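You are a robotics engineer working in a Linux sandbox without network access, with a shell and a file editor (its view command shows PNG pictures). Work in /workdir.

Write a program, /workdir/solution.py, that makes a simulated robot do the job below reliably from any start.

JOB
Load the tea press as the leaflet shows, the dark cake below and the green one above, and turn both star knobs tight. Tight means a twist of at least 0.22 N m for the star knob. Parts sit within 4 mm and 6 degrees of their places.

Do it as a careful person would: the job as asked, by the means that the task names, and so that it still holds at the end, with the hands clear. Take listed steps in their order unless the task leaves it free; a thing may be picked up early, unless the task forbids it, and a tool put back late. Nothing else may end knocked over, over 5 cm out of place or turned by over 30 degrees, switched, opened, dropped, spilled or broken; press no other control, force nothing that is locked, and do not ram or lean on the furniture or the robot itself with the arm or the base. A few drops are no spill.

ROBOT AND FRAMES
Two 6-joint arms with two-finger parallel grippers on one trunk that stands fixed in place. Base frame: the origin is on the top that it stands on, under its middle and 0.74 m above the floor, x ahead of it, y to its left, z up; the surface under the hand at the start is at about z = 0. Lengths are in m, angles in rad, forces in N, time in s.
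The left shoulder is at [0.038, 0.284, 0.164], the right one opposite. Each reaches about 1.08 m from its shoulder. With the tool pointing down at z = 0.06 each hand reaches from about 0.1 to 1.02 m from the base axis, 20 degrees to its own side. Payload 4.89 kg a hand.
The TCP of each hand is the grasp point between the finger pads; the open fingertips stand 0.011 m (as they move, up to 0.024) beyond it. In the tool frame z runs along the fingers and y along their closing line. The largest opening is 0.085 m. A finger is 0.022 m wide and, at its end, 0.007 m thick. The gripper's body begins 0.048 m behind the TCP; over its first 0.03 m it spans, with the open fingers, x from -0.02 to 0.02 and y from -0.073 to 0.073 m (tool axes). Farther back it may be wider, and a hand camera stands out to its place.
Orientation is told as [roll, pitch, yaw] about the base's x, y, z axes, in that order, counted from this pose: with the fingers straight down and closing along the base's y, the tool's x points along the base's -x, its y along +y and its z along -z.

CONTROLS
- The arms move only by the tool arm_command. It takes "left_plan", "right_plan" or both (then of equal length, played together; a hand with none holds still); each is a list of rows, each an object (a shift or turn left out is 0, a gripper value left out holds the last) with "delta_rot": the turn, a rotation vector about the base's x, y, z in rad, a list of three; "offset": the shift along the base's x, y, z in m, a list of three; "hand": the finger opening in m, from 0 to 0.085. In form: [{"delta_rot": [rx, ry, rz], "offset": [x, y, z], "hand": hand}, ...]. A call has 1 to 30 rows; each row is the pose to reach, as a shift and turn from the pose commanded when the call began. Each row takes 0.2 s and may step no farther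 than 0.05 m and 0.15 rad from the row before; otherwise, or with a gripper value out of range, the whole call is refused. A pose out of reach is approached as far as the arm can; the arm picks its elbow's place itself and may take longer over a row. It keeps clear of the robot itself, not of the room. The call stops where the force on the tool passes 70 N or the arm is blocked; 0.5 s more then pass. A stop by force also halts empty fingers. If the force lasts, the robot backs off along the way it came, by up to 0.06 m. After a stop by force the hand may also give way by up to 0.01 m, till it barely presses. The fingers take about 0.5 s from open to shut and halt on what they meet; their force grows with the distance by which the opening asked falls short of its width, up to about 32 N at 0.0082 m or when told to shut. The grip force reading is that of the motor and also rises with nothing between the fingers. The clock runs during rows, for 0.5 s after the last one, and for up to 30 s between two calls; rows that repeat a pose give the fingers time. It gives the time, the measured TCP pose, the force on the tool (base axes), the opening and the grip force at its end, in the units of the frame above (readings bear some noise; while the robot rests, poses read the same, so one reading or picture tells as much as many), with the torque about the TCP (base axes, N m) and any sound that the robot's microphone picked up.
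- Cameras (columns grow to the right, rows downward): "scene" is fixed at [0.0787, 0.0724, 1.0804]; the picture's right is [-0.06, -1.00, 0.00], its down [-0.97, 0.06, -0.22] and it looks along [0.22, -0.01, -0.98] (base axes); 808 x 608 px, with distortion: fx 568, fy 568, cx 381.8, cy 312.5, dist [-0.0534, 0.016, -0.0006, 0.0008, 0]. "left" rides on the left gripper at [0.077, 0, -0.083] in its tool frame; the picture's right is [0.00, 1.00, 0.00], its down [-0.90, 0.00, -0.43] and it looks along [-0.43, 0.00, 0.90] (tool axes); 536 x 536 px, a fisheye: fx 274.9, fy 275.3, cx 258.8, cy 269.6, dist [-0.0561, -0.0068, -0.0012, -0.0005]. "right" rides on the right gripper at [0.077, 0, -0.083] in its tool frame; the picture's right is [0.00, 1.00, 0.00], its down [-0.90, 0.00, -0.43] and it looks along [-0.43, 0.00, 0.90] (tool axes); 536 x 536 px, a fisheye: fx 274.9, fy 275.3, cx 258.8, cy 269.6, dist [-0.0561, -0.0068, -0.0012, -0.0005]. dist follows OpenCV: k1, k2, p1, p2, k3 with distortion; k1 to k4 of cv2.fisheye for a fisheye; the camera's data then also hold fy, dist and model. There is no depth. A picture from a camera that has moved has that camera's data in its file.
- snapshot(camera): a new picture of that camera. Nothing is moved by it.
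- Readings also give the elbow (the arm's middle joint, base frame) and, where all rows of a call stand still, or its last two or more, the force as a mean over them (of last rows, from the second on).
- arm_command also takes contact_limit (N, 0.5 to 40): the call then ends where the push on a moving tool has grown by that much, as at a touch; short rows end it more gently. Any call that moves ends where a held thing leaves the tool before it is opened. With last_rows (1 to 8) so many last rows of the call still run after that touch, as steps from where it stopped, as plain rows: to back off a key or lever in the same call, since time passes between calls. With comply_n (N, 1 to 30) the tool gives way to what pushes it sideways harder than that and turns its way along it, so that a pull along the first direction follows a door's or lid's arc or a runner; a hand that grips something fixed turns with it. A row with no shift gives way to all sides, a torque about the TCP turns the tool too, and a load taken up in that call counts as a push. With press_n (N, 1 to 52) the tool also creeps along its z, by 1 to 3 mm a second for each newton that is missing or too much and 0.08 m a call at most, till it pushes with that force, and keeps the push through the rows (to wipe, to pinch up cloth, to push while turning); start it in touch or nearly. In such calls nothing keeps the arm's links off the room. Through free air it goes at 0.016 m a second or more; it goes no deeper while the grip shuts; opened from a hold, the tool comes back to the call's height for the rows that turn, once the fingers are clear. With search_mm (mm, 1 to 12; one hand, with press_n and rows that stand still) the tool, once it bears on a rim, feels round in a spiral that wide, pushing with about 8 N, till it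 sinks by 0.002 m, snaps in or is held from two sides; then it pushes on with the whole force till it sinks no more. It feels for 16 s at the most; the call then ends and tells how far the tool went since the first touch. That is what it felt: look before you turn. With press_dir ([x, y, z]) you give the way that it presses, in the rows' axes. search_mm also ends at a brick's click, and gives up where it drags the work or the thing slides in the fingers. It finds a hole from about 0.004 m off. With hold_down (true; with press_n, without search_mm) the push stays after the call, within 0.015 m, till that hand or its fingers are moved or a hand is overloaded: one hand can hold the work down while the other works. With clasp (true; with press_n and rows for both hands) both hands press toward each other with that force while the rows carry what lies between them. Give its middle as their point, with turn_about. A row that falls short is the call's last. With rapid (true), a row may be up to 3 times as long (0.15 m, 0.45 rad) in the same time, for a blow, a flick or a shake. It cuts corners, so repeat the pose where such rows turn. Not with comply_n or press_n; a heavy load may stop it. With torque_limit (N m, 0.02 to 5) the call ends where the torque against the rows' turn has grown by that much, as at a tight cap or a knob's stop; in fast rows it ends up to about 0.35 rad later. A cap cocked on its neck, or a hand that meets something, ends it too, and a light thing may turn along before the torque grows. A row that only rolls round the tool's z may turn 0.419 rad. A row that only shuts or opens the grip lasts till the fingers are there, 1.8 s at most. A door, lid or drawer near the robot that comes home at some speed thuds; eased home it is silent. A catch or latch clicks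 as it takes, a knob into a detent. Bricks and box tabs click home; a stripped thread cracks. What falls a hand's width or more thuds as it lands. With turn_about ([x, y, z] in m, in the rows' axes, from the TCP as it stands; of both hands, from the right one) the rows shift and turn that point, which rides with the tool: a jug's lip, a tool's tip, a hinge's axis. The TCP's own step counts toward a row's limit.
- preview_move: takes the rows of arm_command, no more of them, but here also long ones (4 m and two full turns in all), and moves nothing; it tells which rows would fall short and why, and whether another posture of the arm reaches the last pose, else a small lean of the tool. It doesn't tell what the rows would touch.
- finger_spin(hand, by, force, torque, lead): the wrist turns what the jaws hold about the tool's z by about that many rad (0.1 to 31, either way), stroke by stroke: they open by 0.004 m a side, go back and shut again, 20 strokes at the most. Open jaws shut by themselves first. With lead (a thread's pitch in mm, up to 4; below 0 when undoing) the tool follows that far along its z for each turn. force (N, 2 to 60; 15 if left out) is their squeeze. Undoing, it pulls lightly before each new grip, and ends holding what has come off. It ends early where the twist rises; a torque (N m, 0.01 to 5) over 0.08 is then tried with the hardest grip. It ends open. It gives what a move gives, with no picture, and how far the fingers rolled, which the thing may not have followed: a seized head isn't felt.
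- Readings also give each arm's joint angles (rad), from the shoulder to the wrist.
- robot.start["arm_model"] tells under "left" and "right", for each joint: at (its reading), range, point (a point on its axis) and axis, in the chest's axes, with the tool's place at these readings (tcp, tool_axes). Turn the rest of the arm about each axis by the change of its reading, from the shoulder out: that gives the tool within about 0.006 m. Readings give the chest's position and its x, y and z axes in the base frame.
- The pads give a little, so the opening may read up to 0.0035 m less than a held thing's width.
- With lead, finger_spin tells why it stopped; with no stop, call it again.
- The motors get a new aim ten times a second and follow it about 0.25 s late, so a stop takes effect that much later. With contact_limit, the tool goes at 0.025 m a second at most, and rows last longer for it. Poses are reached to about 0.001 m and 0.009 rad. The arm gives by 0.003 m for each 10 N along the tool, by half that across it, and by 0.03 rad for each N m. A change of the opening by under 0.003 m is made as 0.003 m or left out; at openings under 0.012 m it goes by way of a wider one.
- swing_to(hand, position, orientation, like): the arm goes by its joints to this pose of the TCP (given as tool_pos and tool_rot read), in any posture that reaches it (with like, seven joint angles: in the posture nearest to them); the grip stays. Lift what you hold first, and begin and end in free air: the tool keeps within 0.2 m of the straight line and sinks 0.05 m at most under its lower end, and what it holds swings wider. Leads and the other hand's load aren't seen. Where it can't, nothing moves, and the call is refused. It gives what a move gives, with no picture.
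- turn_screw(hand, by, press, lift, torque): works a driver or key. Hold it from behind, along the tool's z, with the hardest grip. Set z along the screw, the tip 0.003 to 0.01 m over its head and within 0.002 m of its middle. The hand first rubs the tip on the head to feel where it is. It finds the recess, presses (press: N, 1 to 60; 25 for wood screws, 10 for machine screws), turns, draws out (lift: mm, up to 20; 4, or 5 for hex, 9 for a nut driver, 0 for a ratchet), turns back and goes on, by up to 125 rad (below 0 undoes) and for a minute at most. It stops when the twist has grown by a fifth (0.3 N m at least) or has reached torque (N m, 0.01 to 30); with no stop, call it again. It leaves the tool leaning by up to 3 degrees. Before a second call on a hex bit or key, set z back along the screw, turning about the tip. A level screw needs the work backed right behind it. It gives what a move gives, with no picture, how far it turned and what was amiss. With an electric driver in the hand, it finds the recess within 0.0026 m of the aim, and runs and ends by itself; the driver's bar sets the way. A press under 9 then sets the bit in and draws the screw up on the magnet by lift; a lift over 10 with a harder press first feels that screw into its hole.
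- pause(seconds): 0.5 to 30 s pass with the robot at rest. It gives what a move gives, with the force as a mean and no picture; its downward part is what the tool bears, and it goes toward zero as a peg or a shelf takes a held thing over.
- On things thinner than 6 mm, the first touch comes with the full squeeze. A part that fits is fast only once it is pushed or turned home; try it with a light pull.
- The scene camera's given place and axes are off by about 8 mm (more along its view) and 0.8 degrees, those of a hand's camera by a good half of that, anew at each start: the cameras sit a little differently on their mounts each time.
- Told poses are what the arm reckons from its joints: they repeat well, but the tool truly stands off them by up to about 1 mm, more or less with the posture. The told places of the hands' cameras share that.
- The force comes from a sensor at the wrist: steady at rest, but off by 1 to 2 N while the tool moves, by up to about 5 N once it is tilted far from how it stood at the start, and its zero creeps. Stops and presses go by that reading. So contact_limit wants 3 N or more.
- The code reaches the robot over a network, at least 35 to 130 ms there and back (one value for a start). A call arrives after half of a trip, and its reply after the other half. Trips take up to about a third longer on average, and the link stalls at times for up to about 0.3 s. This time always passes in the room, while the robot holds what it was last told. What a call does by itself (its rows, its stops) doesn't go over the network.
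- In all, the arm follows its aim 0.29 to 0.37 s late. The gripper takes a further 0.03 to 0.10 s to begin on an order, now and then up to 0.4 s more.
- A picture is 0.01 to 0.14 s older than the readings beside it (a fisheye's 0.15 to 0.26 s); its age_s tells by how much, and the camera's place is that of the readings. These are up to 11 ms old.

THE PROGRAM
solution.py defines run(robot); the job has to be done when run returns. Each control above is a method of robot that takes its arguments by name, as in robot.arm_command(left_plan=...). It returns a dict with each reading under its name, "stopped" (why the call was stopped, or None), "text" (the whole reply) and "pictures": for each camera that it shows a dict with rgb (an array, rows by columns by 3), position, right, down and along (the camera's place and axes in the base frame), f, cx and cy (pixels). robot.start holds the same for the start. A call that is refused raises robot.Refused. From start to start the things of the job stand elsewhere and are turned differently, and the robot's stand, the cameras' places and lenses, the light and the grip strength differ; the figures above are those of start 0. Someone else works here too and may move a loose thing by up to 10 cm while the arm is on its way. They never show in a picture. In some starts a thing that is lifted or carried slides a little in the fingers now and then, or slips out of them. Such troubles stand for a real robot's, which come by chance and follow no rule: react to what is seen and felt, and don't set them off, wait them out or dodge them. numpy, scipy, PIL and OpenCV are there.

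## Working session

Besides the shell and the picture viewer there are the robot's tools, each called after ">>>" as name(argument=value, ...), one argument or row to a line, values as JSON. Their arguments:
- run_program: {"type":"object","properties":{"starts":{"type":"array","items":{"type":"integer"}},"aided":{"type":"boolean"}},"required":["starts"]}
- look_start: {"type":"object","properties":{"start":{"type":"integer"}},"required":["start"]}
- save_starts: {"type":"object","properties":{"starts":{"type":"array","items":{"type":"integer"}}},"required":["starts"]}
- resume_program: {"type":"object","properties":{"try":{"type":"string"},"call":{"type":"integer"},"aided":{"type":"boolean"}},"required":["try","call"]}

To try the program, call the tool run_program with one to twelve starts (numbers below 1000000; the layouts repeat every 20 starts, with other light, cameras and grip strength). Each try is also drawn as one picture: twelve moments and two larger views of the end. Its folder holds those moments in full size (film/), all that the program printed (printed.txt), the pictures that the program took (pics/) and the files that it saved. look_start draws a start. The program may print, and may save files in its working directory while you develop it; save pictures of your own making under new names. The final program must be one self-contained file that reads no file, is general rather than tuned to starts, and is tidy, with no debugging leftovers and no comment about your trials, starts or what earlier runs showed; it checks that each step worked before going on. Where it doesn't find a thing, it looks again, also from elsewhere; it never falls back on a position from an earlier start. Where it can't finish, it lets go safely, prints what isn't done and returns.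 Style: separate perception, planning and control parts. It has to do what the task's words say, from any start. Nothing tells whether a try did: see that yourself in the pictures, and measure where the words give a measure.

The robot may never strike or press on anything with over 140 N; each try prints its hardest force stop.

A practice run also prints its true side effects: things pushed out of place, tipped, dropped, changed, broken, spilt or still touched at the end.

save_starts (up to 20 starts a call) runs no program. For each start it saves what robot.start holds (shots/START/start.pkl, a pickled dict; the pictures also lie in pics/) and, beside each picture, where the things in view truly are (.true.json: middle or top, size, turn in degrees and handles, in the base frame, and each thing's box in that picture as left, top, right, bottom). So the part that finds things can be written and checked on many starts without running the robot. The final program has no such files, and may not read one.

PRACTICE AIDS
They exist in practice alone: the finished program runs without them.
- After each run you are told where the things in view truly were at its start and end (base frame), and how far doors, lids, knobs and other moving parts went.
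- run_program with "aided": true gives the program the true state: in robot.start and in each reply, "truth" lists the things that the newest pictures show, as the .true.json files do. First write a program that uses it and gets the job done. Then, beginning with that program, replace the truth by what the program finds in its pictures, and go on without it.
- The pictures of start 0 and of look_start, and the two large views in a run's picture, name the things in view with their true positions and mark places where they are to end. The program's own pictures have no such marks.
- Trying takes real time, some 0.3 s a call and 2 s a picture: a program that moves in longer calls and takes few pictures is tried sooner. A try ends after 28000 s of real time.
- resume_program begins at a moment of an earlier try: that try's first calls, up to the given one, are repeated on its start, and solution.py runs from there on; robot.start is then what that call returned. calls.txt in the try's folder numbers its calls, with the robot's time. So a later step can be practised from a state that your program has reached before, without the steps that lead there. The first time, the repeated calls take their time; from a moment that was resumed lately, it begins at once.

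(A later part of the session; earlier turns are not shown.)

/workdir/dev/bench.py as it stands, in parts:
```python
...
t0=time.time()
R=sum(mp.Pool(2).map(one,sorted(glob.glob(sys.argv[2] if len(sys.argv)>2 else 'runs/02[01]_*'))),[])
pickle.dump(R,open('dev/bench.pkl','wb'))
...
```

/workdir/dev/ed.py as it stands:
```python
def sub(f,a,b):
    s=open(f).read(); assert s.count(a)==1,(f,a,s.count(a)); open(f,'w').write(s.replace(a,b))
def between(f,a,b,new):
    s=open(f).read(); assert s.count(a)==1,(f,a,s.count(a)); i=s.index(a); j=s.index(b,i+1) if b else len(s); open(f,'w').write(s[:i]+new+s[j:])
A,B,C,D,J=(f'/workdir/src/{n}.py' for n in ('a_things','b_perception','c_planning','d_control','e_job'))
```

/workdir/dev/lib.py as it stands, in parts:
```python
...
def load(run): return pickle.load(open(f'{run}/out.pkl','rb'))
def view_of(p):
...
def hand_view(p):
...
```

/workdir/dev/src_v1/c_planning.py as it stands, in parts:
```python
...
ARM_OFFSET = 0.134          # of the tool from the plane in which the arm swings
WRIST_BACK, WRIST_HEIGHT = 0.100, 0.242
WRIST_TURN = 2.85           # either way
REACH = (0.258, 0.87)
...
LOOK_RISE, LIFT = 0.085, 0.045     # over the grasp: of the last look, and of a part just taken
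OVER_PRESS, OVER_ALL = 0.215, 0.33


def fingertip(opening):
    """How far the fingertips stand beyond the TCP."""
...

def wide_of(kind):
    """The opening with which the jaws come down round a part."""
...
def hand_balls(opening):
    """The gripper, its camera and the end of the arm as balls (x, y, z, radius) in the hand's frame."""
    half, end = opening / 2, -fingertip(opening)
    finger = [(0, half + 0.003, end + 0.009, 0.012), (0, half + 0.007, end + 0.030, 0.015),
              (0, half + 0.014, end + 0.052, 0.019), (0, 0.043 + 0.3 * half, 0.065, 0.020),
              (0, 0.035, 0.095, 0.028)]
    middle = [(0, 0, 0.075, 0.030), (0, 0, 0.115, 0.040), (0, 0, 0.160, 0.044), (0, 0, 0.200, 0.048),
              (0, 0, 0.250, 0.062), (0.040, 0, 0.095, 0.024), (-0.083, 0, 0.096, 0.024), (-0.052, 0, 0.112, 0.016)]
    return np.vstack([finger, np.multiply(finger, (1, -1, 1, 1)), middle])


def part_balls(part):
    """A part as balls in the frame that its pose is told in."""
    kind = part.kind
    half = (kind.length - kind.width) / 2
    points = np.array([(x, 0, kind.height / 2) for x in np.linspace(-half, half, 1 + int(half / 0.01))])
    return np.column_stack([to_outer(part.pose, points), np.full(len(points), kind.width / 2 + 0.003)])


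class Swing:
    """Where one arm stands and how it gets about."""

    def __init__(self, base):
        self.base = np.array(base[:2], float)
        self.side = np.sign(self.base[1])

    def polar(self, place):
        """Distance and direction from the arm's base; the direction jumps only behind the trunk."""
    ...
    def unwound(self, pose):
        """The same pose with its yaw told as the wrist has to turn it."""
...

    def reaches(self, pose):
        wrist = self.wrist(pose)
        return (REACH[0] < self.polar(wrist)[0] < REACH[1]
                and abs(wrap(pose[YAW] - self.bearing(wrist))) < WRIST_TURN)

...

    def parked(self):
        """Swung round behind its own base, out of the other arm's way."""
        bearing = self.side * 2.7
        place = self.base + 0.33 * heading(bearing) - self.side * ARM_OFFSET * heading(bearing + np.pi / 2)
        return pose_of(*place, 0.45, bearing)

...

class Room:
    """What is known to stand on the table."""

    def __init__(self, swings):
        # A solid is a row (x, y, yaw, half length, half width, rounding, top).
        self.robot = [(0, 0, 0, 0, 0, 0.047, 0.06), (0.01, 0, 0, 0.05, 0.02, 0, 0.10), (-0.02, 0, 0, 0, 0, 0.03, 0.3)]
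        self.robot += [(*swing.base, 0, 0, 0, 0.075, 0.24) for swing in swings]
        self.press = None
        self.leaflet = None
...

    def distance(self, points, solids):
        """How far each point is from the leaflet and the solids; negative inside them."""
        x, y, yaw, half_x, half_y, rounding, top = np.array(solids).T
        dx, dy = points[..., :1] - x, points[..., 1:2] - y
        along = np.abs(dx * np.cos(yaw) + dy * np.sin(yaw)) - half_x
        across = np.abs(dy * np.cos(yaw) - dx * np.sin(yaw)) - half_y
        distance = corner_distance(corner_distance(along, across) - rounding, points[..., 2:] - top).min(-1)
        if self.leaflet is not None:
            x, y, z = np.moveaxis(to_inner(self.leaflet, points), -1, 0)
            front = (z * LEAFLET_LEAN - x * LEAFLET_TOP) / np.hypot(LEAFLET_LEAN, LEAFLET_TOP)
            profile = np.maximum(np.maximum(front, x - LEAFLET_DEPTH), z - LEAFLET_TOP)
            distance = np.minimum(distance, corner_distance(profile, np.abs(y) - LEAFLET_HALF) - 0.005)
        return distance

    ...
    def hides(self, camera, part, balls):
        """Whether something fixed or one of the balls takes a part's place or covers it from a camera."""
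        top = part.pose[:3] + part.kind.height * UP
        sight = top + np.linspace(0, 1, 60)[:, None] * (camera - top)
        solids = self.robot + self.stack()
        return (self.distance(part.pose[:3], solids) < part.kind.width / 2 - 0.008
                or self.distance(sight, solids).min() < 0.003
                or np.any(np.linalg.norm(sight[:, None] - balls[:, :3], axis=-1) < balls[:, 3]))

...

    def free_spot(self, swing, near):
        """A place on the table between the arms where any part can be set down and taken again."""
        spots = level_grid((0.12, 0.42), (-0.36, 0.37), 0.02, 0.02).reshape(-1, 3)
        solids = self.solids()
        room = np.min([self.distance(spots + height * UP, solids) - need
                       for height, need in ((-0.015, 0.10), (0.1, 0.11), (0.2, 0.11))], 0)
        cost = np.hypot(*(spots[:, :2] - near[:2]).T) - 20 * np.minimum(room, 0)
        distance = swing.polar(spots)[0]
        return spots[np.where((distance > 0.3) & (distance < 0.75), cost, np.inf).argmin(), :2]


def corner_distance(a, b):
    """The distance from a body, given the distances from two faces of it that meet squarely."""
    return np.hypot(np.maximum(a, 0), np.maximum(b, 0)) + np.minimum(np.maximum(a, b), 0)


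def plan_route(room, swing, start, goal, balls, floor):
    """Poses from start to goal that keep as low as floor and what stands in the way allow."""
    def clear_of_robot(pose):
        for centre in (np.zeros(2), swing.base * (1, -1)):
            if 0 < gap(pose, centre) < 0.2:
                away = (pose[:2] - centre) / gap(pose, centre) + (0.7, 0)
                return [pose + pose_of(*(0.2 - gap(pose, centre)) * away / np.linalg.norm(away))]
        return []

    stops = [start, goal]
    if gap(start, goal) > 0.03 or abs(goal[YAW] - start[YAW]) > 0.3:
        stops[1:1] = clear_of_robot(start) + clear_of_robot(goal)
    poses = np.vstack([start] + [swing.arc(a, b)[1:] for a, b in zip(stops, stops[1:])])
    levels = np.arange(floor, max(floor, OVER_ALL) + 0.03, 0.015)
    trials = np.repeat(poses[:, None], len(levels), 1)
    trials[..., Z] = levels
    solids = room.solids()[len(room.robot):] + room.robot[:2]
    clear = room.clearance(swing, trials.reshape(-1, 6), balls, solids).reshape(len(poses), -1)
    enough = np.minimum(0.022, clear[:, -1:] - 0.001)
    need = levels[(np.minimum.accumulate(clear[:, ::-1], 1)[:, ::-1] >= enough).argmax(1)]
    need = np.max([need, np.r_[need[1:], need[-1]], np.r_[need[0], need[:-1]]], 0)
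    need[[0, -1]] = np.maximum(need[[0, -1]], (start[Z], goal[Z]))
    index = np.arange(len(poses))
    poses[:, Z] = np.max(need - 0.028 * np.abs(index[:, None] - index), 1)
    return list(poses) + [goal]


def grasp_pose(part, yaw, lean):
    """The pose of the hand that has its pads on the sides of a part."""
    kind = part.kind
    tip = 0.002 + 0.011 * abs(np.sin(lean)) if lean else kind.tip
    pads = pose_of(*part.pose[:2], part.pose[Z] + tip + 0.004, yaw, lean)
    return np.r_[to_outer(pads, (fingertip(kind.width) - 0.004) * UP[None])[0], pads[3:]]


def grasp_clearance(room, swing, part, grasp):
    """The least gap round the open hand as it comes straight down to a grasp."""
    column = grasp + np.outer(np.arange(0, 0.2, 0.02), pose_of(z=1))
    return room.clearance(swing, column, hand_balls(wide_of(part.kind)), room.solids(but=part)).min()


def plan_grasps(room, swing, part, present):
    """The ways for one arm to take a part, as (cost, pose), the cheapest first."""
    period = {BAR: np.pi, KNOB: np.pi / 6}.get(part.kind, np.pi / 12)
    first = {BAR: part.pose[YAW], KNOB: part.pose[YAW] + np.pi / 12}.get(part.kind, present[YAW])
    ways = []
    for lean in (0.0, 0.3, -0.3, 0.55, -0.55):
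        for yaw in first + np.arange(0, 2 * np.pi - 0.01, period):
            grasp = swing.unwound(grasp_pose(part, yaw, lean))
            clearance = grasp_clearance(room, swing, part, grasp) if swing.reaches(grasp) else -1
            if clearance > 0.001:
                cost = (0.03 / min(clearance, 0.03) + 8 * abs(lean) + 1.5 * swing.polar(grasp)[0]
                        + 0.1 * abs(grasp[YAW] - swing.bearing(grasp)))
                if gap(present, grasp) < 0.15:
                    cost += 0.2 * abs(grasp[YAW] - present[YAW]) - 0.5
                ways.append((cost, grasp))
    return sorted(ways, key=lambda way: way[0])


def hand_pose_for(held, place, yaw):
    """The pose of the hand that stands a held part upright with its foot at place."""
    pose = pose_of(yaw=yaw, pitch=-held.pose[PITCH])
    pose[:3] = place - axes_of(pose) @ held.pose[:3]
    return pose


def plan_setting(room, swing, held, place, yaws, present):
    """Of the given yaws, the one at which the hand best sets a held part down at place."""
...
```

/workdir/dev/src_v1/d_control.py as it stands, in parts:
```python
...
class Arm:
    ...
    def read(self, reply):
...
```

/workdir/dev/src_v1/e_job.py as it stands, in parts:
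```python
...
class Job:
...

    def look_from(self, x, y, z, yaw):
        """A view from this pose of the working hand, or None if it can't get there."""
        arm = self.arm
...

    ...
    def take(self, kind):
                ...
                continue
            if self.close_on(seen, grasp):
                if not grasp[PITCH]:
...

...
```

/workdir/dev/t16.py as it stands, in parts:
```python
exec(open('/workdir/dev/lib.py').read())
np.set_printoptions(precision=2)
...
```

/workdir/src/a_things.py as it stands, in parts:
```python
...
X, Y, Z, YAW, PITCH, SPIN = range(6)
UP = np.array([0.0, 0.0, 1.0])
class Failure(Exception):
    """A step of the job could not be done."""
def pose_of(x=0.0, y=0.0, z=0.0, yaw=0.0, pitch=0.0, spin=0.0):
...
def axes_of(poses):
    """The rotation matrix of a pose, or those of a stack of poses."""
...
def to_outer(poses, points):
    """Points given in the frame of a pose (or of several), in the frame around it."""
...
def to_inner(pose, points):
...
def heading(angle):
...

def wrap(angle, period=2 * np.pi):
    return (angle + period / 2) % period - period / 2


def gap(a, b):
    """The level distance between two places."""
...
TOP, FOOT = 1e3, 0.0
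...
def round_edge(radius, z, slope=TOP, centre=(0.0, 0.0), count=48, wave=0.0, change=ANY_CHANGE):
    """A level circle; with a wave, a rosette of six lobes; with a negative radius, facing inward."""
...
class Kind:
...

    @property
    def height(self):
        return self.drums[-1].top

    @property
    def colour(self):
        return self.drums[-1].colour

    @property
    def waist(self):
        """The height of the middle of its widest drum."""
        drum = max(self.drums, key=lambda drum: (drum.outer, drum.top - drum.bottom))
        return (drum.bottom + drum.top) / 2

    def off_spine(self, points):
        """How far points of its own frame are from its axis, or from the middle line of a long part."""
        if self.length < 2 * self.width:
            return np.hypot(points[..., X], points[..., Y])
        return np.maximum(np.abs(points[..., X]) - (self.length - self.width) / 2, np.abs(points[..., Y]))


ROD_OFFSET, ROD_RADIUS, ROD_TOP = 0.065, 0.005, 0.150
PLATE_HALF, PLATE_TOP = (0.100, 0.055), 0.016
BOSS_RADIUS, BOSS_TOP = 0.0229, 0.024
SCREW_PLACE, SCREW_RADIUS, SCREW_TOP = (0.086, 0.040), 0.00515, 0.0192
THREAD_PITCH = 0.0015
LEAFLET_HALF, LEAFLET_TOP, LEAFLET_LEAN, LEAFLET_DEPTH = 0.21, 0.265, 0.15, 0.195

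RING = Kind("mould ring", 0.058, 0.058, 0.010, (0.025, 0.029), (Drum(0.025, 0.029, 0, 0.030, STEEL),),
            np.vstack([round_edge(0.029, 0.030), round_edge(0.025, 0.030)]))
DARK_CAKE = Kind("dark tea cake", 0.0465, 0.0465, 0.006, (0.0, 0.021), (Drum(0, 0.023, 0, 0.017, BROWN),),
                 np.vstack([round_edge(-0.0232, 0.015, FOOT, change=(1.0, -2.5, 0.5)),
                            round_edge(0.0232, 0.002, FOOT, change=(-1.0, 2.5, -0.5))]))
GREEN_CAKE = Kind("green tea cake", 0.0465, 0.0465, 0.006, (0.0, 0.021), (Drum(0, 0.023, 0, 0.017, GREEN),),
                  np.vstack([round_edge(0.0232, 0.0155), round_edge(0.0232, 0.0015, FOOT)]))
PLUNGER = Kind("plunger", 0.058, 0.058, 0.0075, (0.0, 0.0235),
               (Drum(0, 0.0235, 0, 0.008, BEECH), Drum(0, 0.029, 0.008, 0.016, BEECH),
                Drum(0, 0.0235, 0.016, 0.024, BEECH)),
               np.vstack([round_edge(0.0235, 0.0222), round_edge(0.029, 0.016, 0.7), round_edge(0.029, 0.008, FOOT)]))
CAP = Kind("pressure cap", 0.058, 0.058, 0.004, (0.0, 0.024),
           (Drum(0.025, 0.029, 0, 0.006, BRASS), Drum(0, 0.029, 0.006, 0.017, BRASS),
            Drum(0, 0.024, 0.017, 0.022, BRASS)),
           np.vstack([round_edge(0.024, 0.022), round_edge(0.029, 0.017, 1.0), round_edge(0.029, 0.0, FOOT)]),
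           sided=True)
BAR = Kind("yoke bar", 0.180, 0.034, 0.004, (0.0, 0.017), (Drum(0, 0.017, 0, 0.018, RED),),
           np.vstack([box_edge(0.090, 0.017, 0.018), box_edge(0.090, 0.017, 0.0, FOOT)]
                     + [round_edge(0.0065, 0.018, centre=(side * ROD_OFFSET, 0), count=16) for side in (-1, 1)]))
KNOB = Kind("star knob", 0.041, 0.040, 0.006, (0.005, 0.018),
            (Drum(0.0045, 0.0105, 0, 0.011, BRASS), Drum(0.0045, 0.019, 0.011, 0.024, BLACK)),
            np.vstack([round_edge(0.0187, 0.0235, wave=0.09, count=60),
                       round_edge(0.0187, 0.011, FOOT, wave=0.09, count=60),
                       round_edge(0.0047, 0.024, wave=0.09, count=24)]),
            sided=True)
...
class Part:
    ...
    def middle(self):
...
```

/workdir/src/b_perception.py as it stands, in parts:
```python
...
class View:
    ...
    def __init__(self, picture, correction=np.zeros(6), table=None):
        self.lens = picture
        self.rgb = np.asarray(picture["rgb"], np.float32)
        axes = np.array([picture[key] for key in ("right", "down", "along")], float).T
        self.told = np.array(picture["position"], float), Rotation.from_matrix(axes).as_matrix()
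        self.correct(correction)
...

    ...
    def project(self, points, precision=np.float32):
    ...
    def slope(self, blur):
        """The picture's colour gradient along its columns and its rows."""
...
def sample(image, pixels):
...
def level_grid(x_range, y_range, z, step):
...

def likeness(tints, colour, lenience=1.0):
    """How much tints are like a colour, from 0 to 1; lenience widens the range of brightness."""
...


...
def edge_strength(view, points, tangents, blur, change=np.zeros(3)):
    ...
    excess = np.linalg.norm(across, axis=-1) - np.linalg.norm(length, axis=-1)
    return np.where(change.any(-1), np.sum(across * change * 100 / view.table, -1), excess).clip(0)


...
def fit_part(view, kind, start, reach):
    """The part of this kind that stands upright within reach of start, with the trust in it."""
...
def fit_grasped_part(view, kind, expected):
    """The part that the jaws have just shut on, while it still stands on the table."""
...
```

```bash
cd /workdir; grep -n -A3 "grasped" runs/021_start0/log.txt | sed -n 5,12p | cut -c1-150; cat > dev/t17.py <<'E'
exec(open('/workdir/dev/lib.py').read())
np.set_printoptions(precision=2)
import dataclasses
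data=[]
for run in sorted(glob.glob('runs/02[01]_*')):
    P=load(run)['pics']
    for who in ('take','close_on','look_from'):
      for p in [p for p in P if p['tag']=='dark tea cake' and p['who'][0]==who and p['truth']][:2]:
        t=[t for t in p['truth'] if t['name']=='dark tea cake' and t['tilt']<1 and t['centre'][2]<0.012 and gap(t['centre'],p['pose'])<0.12]
        if t: data.append((who,run[5:],p,np.array(t[0]['centre'])))
def test(tag):
    E={}
    for who,run,p,c in data:
        v=view_of(p)
        if who=='close_on':
            if abs(p['pose'][4])>0.1: continue
            e=pose_of(*to_inner(p['pose'],c*(1,1,0))*(1,0,1)); f=fit_grasped_part(hand_view(p),DARK_CAKE,e+pose_of(0.001)); d=f.pose[:2]-e[:2]
        else: f=fit_part(v,DARK_CAKE,pose_of(c[0]+0.003,c[1]-0.003),0.012); d=(f.pose[:2]-c[:2])@p['axes'][:2,:2]
        E.setdefault(who,[]).append((*d*1e3,f.trust))
    for who,a in E.items():
        a=np.array(a); print(tag,who,len(a),'mean',a.mean(0),'sd',a.std(0),'max',np.abs(a[:,:2]).max(0),'min trust',np.sort(a[:,2])[:3])
def edges(ch): return np.vstack([round_edge(-0.0232, 0.015, FOOT, change=ch), round_edge(0.0232, 0.002, FOOT, change=tuple(-np.array(ch)))])
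test('old')
def edge_strength(view, points, tangents, blur, change=np.zeros(3)):
    pixels = view.project(points)
    along = view.project(points + 1e-3 * tangents) - pixels
    along /= np.linalg.norm(along, axis=-1, keepdims=True) + 1e-9
    by_column, by_row = (sample(slope, pixels) for slope in view.slope(blur))
    across = by_row * along[..., :1] - by_column * along[..., 1:]
    length = by_column * along[..., :1] + by_row * along[..., 1:]
    excess = np.linalg.norm(across, axis=-1) - np.linalg.norm(length, axis=-1)
    if not hasattr(view,'sm'): view.sm=cv2.GaussianBlur(view.rgb,(0,0),2)
    return np.where(change.any(-1), np.sum(across * change * 100 / (sample(view.sm,pixels)+10), -1), excess).clip(0)
for ch in [(1,-2.5,0.5),(1.5,-3,1.5),(1.5,-3.3,1.3)]:
    DARK_CAKE=dataclasses.replace(DARK_CAKE,edges=edges(ch)); test(ch)
E
python3 dev/t17.py
```

```text
--
14:[99 148] grasped -0.0045 0.597 
15-[101 150] close False [0.2869 0.3354 0.     0.    ] 0.43 0.0624
16-[103 152] reach right [0.2869 0.3354 0.0281 1.056  0.    ]
17:[108 157] grasped 0.0011 0.5821 
18-[109 158] close True [0.2863 0.329  0.     0.    ] 0.43 0.0468
19-[110 160] SOUND heard: thud
20-[110 160] TROUBLE the dark tea cake slipped from the jaws [ 0.311   0.2036  0.1868  0.942  -0.008   0.    ] | true-believed [  54.2   14.1 -158.4] 
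old take 28 mean [ 0.68 -0.19  0.78] sd [0.93 0.61 0.15] max [2.63 1.75] min trust [0.47 0.47 0.49]
old close_on 24 mean [1.06 0.13 0.74] sd [0.8  0.49 0.14] max [2.59 1.11] min trust [0.5  0.54 0.56]
old look_from 7 mean [0.56 0.2  0.8 ] sd [0.5  0.48 0.13] max [1.35 1.13] min trust [0.61 0.65 0.72]
(1, -2.5, 0.5) take 28 mean [ 0.7  -0.19  0.87] sd [0.94 0.67 0.08] max [2.77 2.19] min trust [0.72 0.74 0.76]
(1, -2.5, 0.5) close_on 24 mean [1.   0.1  0.86] sd [0.81 0.49 0.1 ] max [2.58 1.09] min trust [0.58 0.67 0.69]
(1, -2.5, 0.5) look_from 7 mean [0.33 0.42 0.84] sd [1.   0.61 0.13] max [1.89 1.42] min trust [0.58 0.76 0.84]
(1.5, -3, 1.5) take 28 mean [0.78 0.03 0.6 ] sd [1.15 0.78 0.15] max [2.64 1.85] min trust [0.35 0.39 0.41]
(1.5, -3, 1.5) close_on 24 mean [0.79 0.1  0.61] sd [0.92 0.52 0.12] max [2.34 1.35] min trust [0.29 0.44 0.46]
(1.5, -3, 1.5) look_from 7 mean [0.64 0.38 0.49] sd [0.62 0.55 0.14] max [1.48 1.25] min trust [0.25 0.39 0.45]
(1.5, -3.3, 1.3) take 28 mean [ 0.67 -0.15  0.87] sd [0.94 0.64 0.08] max [2.51 1.87] min trust [0.68 0.74 0.74]
(1.5, -3.3, 1.3) close_on 24 mean [0.96 0.09 0.88] sd [0.84 0.48 0.09] max [2.46 1.1 ] min trust [0.6  0.71 0.77]
(1.5, -3.3, 1.3) look_from 7 mean [0.57 0.24 0.85] sd [0.53 0.46 0.11] max [1.31 1.14] min trust [0.65 0.71 0.86]
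```

```bash
cd /workdir; cat > dev/e1.py <<'E'
exec(open('/workdir/dev/ed.py').read())
# ---- things
sub(A,"change=(1.0, -2.5, 0.5)","change=(1.5, -3.3, 1.3)")
sub(A,"change=(-1.0, 2.5, -0.5)","change=(-1.5, 3.3, -1.3)")
sub(A,'''def wrap(angle''','''def direction_of(vector):
    return np.arctan2(vector[Y], vector[X])


def wrap(angle''')
between(A,'''    @property
    def upright(self):''',None,'''    @property
    def hull(self):
        """Points on the outer rims of its drums."""
        kind = self.kind
        rims = np.vstack([round_edge(drum.outer, z, count=18)[:, :3]
                          for drum in kind.drums for z in (drum.bottom, drum.top)])
        rims[:, X] += np.sign(rims[:, X]) * (kind.length - kind.width) / 2
        return to_outer(self.pose, rims)

    @property
    def upright(self):
        """Whether it stands the right way up on the bare table."""
        return not self.pose[Z] and not self.pose[PITCH]


# A layer is a step of the leaflet: a part, and the heights of its foot where it
# begins to enter what lies below and where it ends.
Layer = namedtuple("Layer", "kind entry seat")
LAYERS = (
    Layer(RING, 0.024, 0.016),
    Layer(DARK_CAKE, 0.046, 0.024),
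    Layer(PLUNGER, 0.046, 0.041),
    Layer(RING, 0.065, 0.057),
    Layer(GREEN_CAKE, 0.087, 0.065),
    Layer(PLUNGER, 0.087, 0.082),
    Layer(CAP, 0.106, 0.100),
    Layer(BAR, ROD_TOP, 0.122),
)
BAR_TOP = LAYERS[-1].seat + BAR.height
''')
# ---- perception
sub(B,'''        self.rgb = np.asarray(picture["rgb"], np.float32)
''','''        self.rgb = np.asarray(picture["rgb"], np.float32)
        self.smooth = cv2.GaussianBlur(self.rgb, (0, 0), 2.0)
''')
sub(B,"    return np.where(change.any(-1), np.sum(across * change * 100 / view.table, -1), excess).clip(0)",
"""    if change.any():
        percent = 100 * across / (sample(view.smooth, pixels) + 10)
        excess = np.where(change.any(-1), np.sum(percent * change, -1), excess)
    return excess.clip(0)""")
sub(B,'''def likeness(tints''','''def area_round(place, reach):
    return np.add.outer(place[:2], (-reach, reach))


def likeness(tints''')
# ---- planning
sub(C,'''OVER_PRESS, OVER_ALL = 0.215, 0.33
''','''OVER_PRESS, OVER_ALL = 0.215, 0.33
LEANS = (-0.7, 1.0)         # how far the hand can lean at the table: camera down, camera up
LEAST_GAP = 0.003
''')
sub(C,'''    finger = [(0, half + 0.003, end + 0.009, 0.012), (0, half + 0.007, end + 0.030, 0.015),
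              (0, half + 0.014, end + 0.052, 0.019), (0, 0.043 + 0.3 * half, 0.065, 0.020),
              (0, 0.035, 0.095, 0.028)]
''','''    finger = [(x, half + 0.0035, end + z, 0.0055) for x in (-0.007, 0.007) for z in (0.004, 0.013)]
    finger += [(0, half + 0.007, end + 0.030, 0.015), (0, half + 0.014, end + 0.052, 0.019),
               (0, 0.043 + 0.3 * half, 0.065, 0.020), (0, 0.035, 0.095, 0.028)]
''')
between(C,"def part_balls","class Swing",'''def part_balls(part):
    """A part as balls in the frame that its pose is told in."""
    kind = part.kind
    half = (kind.length - kind.width) / 2
    points = np.array([(x, 0, kind.height / 2) for x in np.linspace(-half, half, 1 + int(half / 0.01))])
    return np.column_stack([to_outer(part.pose, points), np.full(len(points), kind.width / 2 + 0.003)])


def backed(pose, distance):
    """The pose that lies back along the gripper by a distance."""
    return np.r_[pose[:3] + distance * axes_of(pose)[:, Z], pose[3:]]


''')
between(C,"    def reaches(self, pose):","    def parked",'''    def reaches(self, poses):
        """Whether the arm gets to a pose, or to each of several, with its wrist above the table."""
        wrist = self.wrist(poses)
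        distance, turn = self.polar(wrist)[0], wrap(poses[..., YAW] - self.bearing(wrist))
        lowest = self.wrist_balls(poses)[..., 0, Z]
        return (REACH[0] < distance) & (distance < REACH[1]) & (np.abs(turn) < WRIST_TURN) & (lowest > 0.09)

    def wrist_balls(self, poses):
        """The joints behind the tool, for a pose or for each of several."""
        wrist = self.wrist(poses)
        bearing = self.bearing(wrist)
        normal = np.stack([-np.sin(bearing), np.cos(bearing), 0 * bearing], -1)
        back = np.cross(axes_of(poses)[..., Z], normal)
        joint = wrist + WRIST_BACK * back / np.linalg.norm(back, axis=-1, keepdims=True)
        points = np.stack([joint + share * self.side * ARM_OFFSET * normal for share in (0, 0.5, 1)], -2)
        return np.concatenate([points, np.full_like(points[..., :1], 0.06)], -1)

''')
between(C,"class Room:","    def distance(self",'''# A solid is an upright prism: a rectangle, grown all round by its rounding.
Solid = namedtuple("Solid", "x y top rounding yaw half_x half_y bottom", defaults=(0.0, 0.0, 0.0, -1.0))


def solid_of(part):
    kind, heights = part.kind, part.hull[:, Z]
    return Solid(*part.middle[:2], heights.max(), kind.width / 2, direction_of(axes_of(part.pose)[:, X]),
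                 (kind.length - kind.width) / 2, bottom=heights.min() if heights.min() > 0.05 else -1.0)


class Room:
    """What is known to stand on the table."""

    def __init__(self, swings):
        self.trunk = [Solid(0, 0, 0.06, 0.047), Solid(0.01, 0, 0.10, 0, half_x=0.05, half_y=0.02)]
        self.robot = self.trunk + [Solid(-0.02, 0, 0.3, 0.03)] + [Solid(*swing.base, 0.24, 0.075) for swing in swings]
        self.press = None
        self.leaflet = None
        self.parts = []         # those that lie loose
        self.fitted = []        # those that are in the press

    def rod(self, side, press=None):
        return to_outer(self.press if press is None else press, np.array([[side * ROD_OFFSET, 0, 0]]))[0, :2]

    def stack(self):
        """What is in the press."""
        top = max([BOSS_TOP] + [part.pose[Z] + part.kind.height for part in self.fitted if part.kind not in (BAR, KNOB)])
        return ([Solid(*self.press[:2], top, RING.width / 2 if self.fitted else BOSS_RADIUS)]
                + [solid_of(part) for part in self.fitted if part.kind in (BAR, KNOB)])

    def frame(self):
        rods = [Solid(*self.rod(side), ROD_TOP, ROD_RADIUS) for side in (-1, 1)]
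        return rods + [Solid(*self.press[:2], PLATE_TOP, 0, self.press[YAW], *PLATE_HALF)]

    def things(self, but=None):
        loose = [solid_of(part) for part in self.parts if part is not but]
        return loose if self.press is None else loose + self.frame() + self.stack()

    def solids(self, but=None):
        return self.robot + self.things(but)

''')
sub(C,"x, y, yaw, half_x, half_y, rounding, top = np.array(solids).T","x, y, top, rounding, yaw, half_x, half_y, bottom = np.array(solids).T")
sub(C,"        distance = corner_distance(corner_distance(along, across) - rounding, points[..., 2:] - top).min(-1)",
"""        over = np.maximum(points[..., 2:] - top, bottom - points[..., 2:])
        distance = corner_distance(corner_distance(along, across) - rounding, over).min(-1)""")
sub(C,'''        return (self.distance(part.pose[:3], solids) <''','''        return (self.distance(part.pose[:3], solids + self.frame()) <''') if 0 else None
between(C,"\n    def free_spot","def corner_distance","\n\n")
sub(C,"    solids = room.solids()[len(room.robot):] + room.robot[:2]\n","    solids = room.things() + room.trunk\n")
between(C,"def grasp_pose",None,'''def grasp_pose(part, yaw, lean):
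    """The pose of the hand that has its pads on the sides of a part."""
    kind = part.kind
    if part.upright and not lean:
        return pose_of(*part.pose[:2], kind.tip + fingertip(kind.width), yaw)
    depth = 0.007
    lowest = 0.002 + 0.011 * abs(np.sin(lean)) + depth * np.cos(lean)
    pads = pose_of(*part.middle[:2], max(part.middle[Z], lowest), yaw, lean)
    return backed(pads, fingertip(kind.width) - depth)


def approach_clearance(room, swing, part, goal, opening):
    """The least gap round the hand as it comes down, and then along its own axis, to a pose at a part."""
    poses = [backed(goal, distance) for distance in np.linspace(0, LOOK_RISE, 8)]
    poses += [poses[-1] + pose_of(z=height) for height in np.arange(0.02, 0.13, 0.025)]
    return room.clearance(swing, np.array(poses), hand_balls(opening), room.solids(but=part)).min()


def righting(kind, axis):
    """The lean that best stands up a held part with this axis, and the tilt that the part is left with."""
    tilt = wrap(np.arctan2(axis[X], axis[Z]), 2 * np.pi if kind.sided else np.pi)
    lean = np.clip(-tilt, *LEANS)
    return lean, tilt + lean


def grasp_turns(part, present):
    """The yaws and leans with which the jaws shut squarely on a part, as (cost, yaw, lean)."""
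    kind, axes = part.kind, axes_of(part.pose)
    if kind is BAR:
        first, step = direction_of(axes[:, X]), np.pi
    elif not part.upright:
        first, step = direction_of(axes[:, Z]), np.pi / 12
    elif kind is KNOB:
        first, step = part.pose[YAW] + np.pi / 12, np.pi / 6
    else:
        first, step = present[YAW], np.pi / 12
    for yaw in first + np.arange(0, 2 * np.pi - 0.01, step):
        for lean in (0.0, 0.3, -0.3, 0.55, -0.5, 0.8, *LEANS):
            axis = axes[:, Z] @ axes_of(pose_of(yaw=yaw, pitch=lean))
            if part.upright:
                yield 8 * abs(lean), yaw, lean
            elif abs(axis[Y]) < (0.5 if kind is BAR else 0.18):
                yield abs(lean) + 6 * abs(axis[Y]) + 4 * max(abs(righting(kind, axis)[1]), 0.1), yaw, lean


def plan_grasps(room, swing, part, present):
    """The ways for one arm to take a part, as (cost, pose)."""
    for cost, yaw, lean in grasp_turns(part, present):
        grasp = swing.unwound(grasp_pose(part, yaw, lean))
        if not (swing.reaches(grasp) and swing.reaches(backed(grasp, LOOK_RISE))):
            continue
        clearance = approach_clearance(room, swing, part, grasp, wide_of(part.kind))
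        if clearance > LEAST_GAP:
            cost += (0.03 / min(clearance, 0.03) + 1.5 * swing.polar(grasp)[0]
                     + 0.1 * abs(grasp[YAW] - swing.bearing(grasp)))
            if gap(present, grasp) < 0.15:
                cost += 0.2 * abs(grasp[YAW] - present[YAW]) - 0.5
            yield cost, grasp


def drag_shift(room, part):
    """The level shift that best takes a part away from all that hems it in."""
    solids = room.solids(but=part)
    shifts = 0.06 * np.column_stack([heading(np.arange(24) * np.pi / 12).T, np.zeros(24)])
    high = room.distance(part.middle * (1, 1, 0) + 0.1 * UP + shifts, solids)
    low = [room.distance(part.hull + 0.004 * UP + share * shifts[:, None], solids).min(1) for share in (0.3, 0.6, 1)]
    return shifts[np.argmax(high + 2 * np.minimum(low, 0.01).sum(0))]


def plan_drags(room, swing, part, shift):
    """The ways for one arm to set its shut fingertips on a part and shift it, as (cost, pose)."""
    for yaw in np.arange(24) * np.pi / 12:
        for lean in (0.0, 0.3, -0.3, 0.55, -0.5):
            start = swing.unwound(backed(pose_of(*part.middle[:2], part.hull[:, Z].max(), yaw, lean), fingertip(0.0)))
            ends = np.array([start, start + pose_of(*shift)])
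            if swing.reaches(ends).all():
                clearance = min(approach_clearance(room, swing, part, pose, 0.0) for pose in ends)
                if clearance > LEAST_GAP:
                    yield 0.03 / min(clearance, 0.03) + abs(lean) + 1.5 * swing.polar(start)[0], start


def plan_putting_aside(room, swing, held, present):
    """Poses of the hand that set a held part down, as upright as can be, where it can well be taken again."""
    lean, tilt = righting(held.kind, axes_of(held.pose)[:, Z])
    if abs(tilt) > 1.8:
        lean = present[PITCH]
    balls = hand_balls(wide_of(held.kind))
    up = axes_of(pose_of(pitch=lean))[Z]
    height = -min((held.hull @ up).min(), (balls[:, :3] @ up - balls[:, 3]).min())
    spots = level_grid((0.12, 0.47), (-0.40, 0.41), height, 0.04).reshape(-1, 3)
    poses = np.array([swing.unwound(pose_of(*spot, yaw, lean)) for spot in spots for yaw in np.arange(8) * np.pi / 4])
    again = poses + pose_of(pitch=np.clip(tilt, *LEANS) - lean)
    fit = swing.reaches(poses) & swing.reaches(again) & (np.abs(swing.polar(poses)[0] - 0.53) < 0.22)
    poses, again, solids = poses[fit], again[fit], room.solids()
    hand = np.minimum(*(room.clearance(swing, stack, balls, solids) for stack in (poses, again)))
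    part = np.min([room.distance(poses[:, :3] * (1, 1, 0) + z * UP, solids) - need
                   for z, need in ((0.005, held.kind.length / 2 + 0.06), (0.12, 0.11), (0.22, 0.11))], 0)
    cost = (np.hypot(*(poses[:, :2] - present[:2]).T) + 0.03 * np.abs(poses[:, YAW] - present[YAW])
            - 20 * np.minimum(part, 0) - 40 * np.minimum(hand - 0.03, 0))
    return poses[np.argsort(cost)[:20]]


def hand_pose_for(held, place, yaw):
    """The pose of the upright hand that has the foot of a held part at place."""
    return pose_of(*(place - axes_of(pose_of(yaw=yaw)) @ held.pose[:3]), yaw)


def plan_setting(room, swing, held, place, yaws, present):
    """Of the given yaws, the one at which the hand best sets a held part down at place."""
    poses = np.array([swing.unwound(hand_pose_for(held, place, yaw)) for yaw in yaws])
    poses = poses[swing.reaches(poses)]
    if not len(poses):
        raise Failure(f"the place of the {held.kind.name} is out of reach")
    solids = [solid for solid in room.solids() if gap(solid, place) > 0.01]
    clearance = room.clearance(swing, poses, hand_balls(wide_of(held.kind)), solids)
    return poses[np.argmax(np.minimum(clearance, 0.02) - 0.002 * np.abs(poses[:, YAW] - present[YAW]))][YAW]
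''')
E
python3 dev/e1.py; grep -n "def note" -A16 src/c_planning.py | head -5; grep -h "stroke\|nip\|touch" runs/019_start2/log.txt | cut -c1-190 | tail -22; python3 - <<'E'
import pickle,numpy as np
R=pickle.load(open('/workdir/runs/019_start2/out.pkl','rb'))['rec']
o=[max(r[4]['left_opening'] or 0,0) if (r[4]['left_opening'] or 1)<0.045 else r[4]['right_opening'] for r in R[290:] if r[1]=='arm_command']
print(sorted(set(round(x,4) for x in o if x and 0.01<x<0.045)))
E
```

```text
185:    def note(self, seen, in_view):
186-        """Take in the parts that a picture shows; in_view tells which places it shows well."""
187-        fresh = []
188-        for part in sorted(seen, key=lambda part: -part.trust - 0.3 * (part.kind is RING)):
189-            if all(gap(part.pose, other.pose) > 0.03 for other in fresh):
[316 582] stroke -1 5.5 None 0.1446 [ 0.2 -0.3  0.8] [ 0.6 -3.5  0.1] 0.04 [([0.365, 0.049, 0.131], -90.0, 0), ([0.365, 0.115, 0.159], 162.0, 0), ([0.365, -0.015, 0.156], -88.0, 0)]
[323 596] stroke -1 5.5 None 0.1432 [-3.5  0.5  1.2] [-2.8 -3.4  1. ] 0.02 [([0.365, 0.049, 0.131], -90.0, 0), ([0.365, 0.115, 0.159], 162.0, 0), ([0.365, -0.015, 0.155], -43.0, 0)]
[330 610] stroke -1 5.2302 None 0.142 [-0.1 -0.1  3.3] [-0.7 -2.9  2.1] 0.04 [([0.365, 0.049, 0.131], -90.0, 0), ([0.365, 0.115, 0.159], 162.0, 0), ([0.365, -0.015, 0.154], 17.0, 0)]
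[338 630] stroke 1 5.5 None 0.1464 [-2.5  0.6  1.3] [-4.  -2.6  0.6] 0.04 [([0.365, 0.049, 0.131], -90.0, 0), ([0.365, 0.115, 0.158], -152.0, 0), ([0.365, -0.015, 0.154], 17.0, 0)]
[345 645] stroke 1 5.5 None 0.1451 [-5.  -3.4  1.6] [-4.7 -2.9  0.8] 0.05 [([0.365, 0.049, 0.131], -90.0, 0), ([0.365, 0.115, 0.157], -108.0, 0), ([0.365, -0.015, 0.154], 17.0, 0)]
[350 656] stroke 1 5.5 None 0.1438 [-0.5 -3.4  0.1] [ 0.5 -3.6  0.1] 0.03 [([0.365, 0.049, 0.131], -90.0, 0), ([0.365, 0.115, 0.155], -62.0, 0), ([0.365, -0.015, 0.154], 17.0, 0)]
[355 668] stroke 1 5.5 None 0.1424 [-3.2 -2.8  0.7] [-4.  -2.8  0.9] 0.04 [([0.365, 0.049, 0.131], -90.0, 0), ([0.365, 0.115, 0.154], -18.0, 0), ([0.365, -0.015, 0.154], 17.0, 0)]
[360 676] stroke 1 1.8764 None 0.142 [ 3.4 -5.3  0.5] [-0.7 -8.1 -0.2] 0.06 [([0.365, 0.049, 0.131], -90.0, 0), ([0.365, 0.115, 0.154], -125.0, 0), ([0.365, -0.015, 0.154], 17.0, 0)]
[371 692] touch 0.1389 0.1404 0.142 [([0.365, 0.049, 0.131], -90.0, 0), ([0.365, 0.115, 0.154], -125.0, 0), ([0.365, -0.015, 0.154], 17.0, 0)]
[376 699] touch 0.1389 0.1405 0.142 [([0.365, 0.049, 0.131], -90.0, 0), ([0.365, 0.115, 0.154], -125.0, 0), ([0.365, -0.015, 0.154], 17.0, 0)]
[383 714] stroke 1 5.5 None 0.1392 [-3.3  1.1  0.8] [-3.3 -1.7  0.8] 0.02 [([0.365, 0.049, 0.131], -90.0, 0), ([0.365, 0.115, 0.152], -80.0, 0), ([0.365, -0.015, 0.154], 17.0, 0)]
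[390 725] stroke 1 1.1999 None 0.1389 [0.  0.8 1. ] [-0.6 -4.   0. ] 0.02 [([0.365, 0.049, 0.131], -90.0, 0), ([0.365, 0.115, 0.152], -149.0, 0), ([0.365, -0.015, 0.154], 17.0, 0)]
[398 742] stroke -1 5.5 None 0.1391 [ 0.5 -0.1  0.6] [ 0.7 -2.7  3.3] 0.05 [([0.365, 0.049, 0.131], -90.0, 0), ([0.365, 0.115, 0.152], -149.0, 0), ([0.365, -0.015, 0.152], 61.0, 0)]
[405 753] stroke -1 0.78 None 0.1389 [-0.3 -3.  -0.1] [ 1.  -3.4 -0.3] 0.03 [([0.365, 0.049, 0.131], -90.0, 0), ([0.365, 0.115, 0.152], -149.0, 0), ([0.365, -0.015, 0.152], 16.0, 0)]
[418 767] nip -1 0.54 [0.03, 0.02, 0.03, 0.02, 0.03, 0.03, 0.03, 0.04, 0.03] [([0.365, 0.049, 0.131], -90.0, 0), ([0.365, 0.115, 0.152], -149.0, 0), ([0.365, -0.015, 0.152], -14.0, 0)]
[432 783] nip 1 0.54 [0.03, 0.05, 0.04, 0.07, 0.05, 0.03, 0.04, 0.06, 0.03] [([0.365, 0.049, 0.131], -90.0, 0), ([0.365, 0.115, 0.152], -180.0, 0), ([0.365, -0.015, 0.152], -14.0, 0)]
[448 801] nip -1 0.54 [0.03, 0.04, 0.04, 0.05, 0.05, 0.05, 0.04, 0.01, 0.06] [([0.365, 0.049, 0.131], -90.0, 0), ([0.365, 0.115, 0.152], -180.0, 0), ([0.365, -0.015, 0.152], -44.0, 0)]
[464 820] nip 1 0.51 [0.06, 0.07, 0.08, 0.09, 0.02, -0.06, 0.11, 0.12, 0.15] [([0.365, 0.049, 0.131], -90.0, 0), ([0.365, 0.115, 0.152], 152.0, 0), ([0.365, -0.015, 0.152], -44.0, 0)]
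[480 838] nip -1 0.51 [0.11, 0.01, 0.12, 0.1, -0.11, -0.08, 0.07, -0.07, 0.08] [([0.365, 0.049, 0.131], -90.0, 0), ([0.365, 0.115, 0.152], 152.0, 0), ([0.365, -0.015, 0.152], -71.0, 0)]
[493 855] nip 1 0.27 [0.2, 0.22, 0.03, 0.27, 0.07, 0.37] [([0.365, 0.049, 0.131], -90.0, 0), ([0.365, 0.115, 0.152], 138.0, 0), ([0.365, -0.015, 0.152], -71.0, 0)]
[499 863] nip -1 0.06 [0.46] [([0.365, 0.049, 0.131], -90.0, 0), ([0.365, 0.115, 0.152], 138.0, 0), ([0.365, -0.015, 0.152], -73.0, 0)]
[507 875] nip 1 0.06 [0.43] [([0.365, 0.049, 0.131], -90.0, 0), ([0.365, 0.115, 0.152], 135.0, 0), ([0.365, -0.015, 0.152], -73.0, 0)]
[0.0396, 0.04, 0.0405, 0.0407]
```

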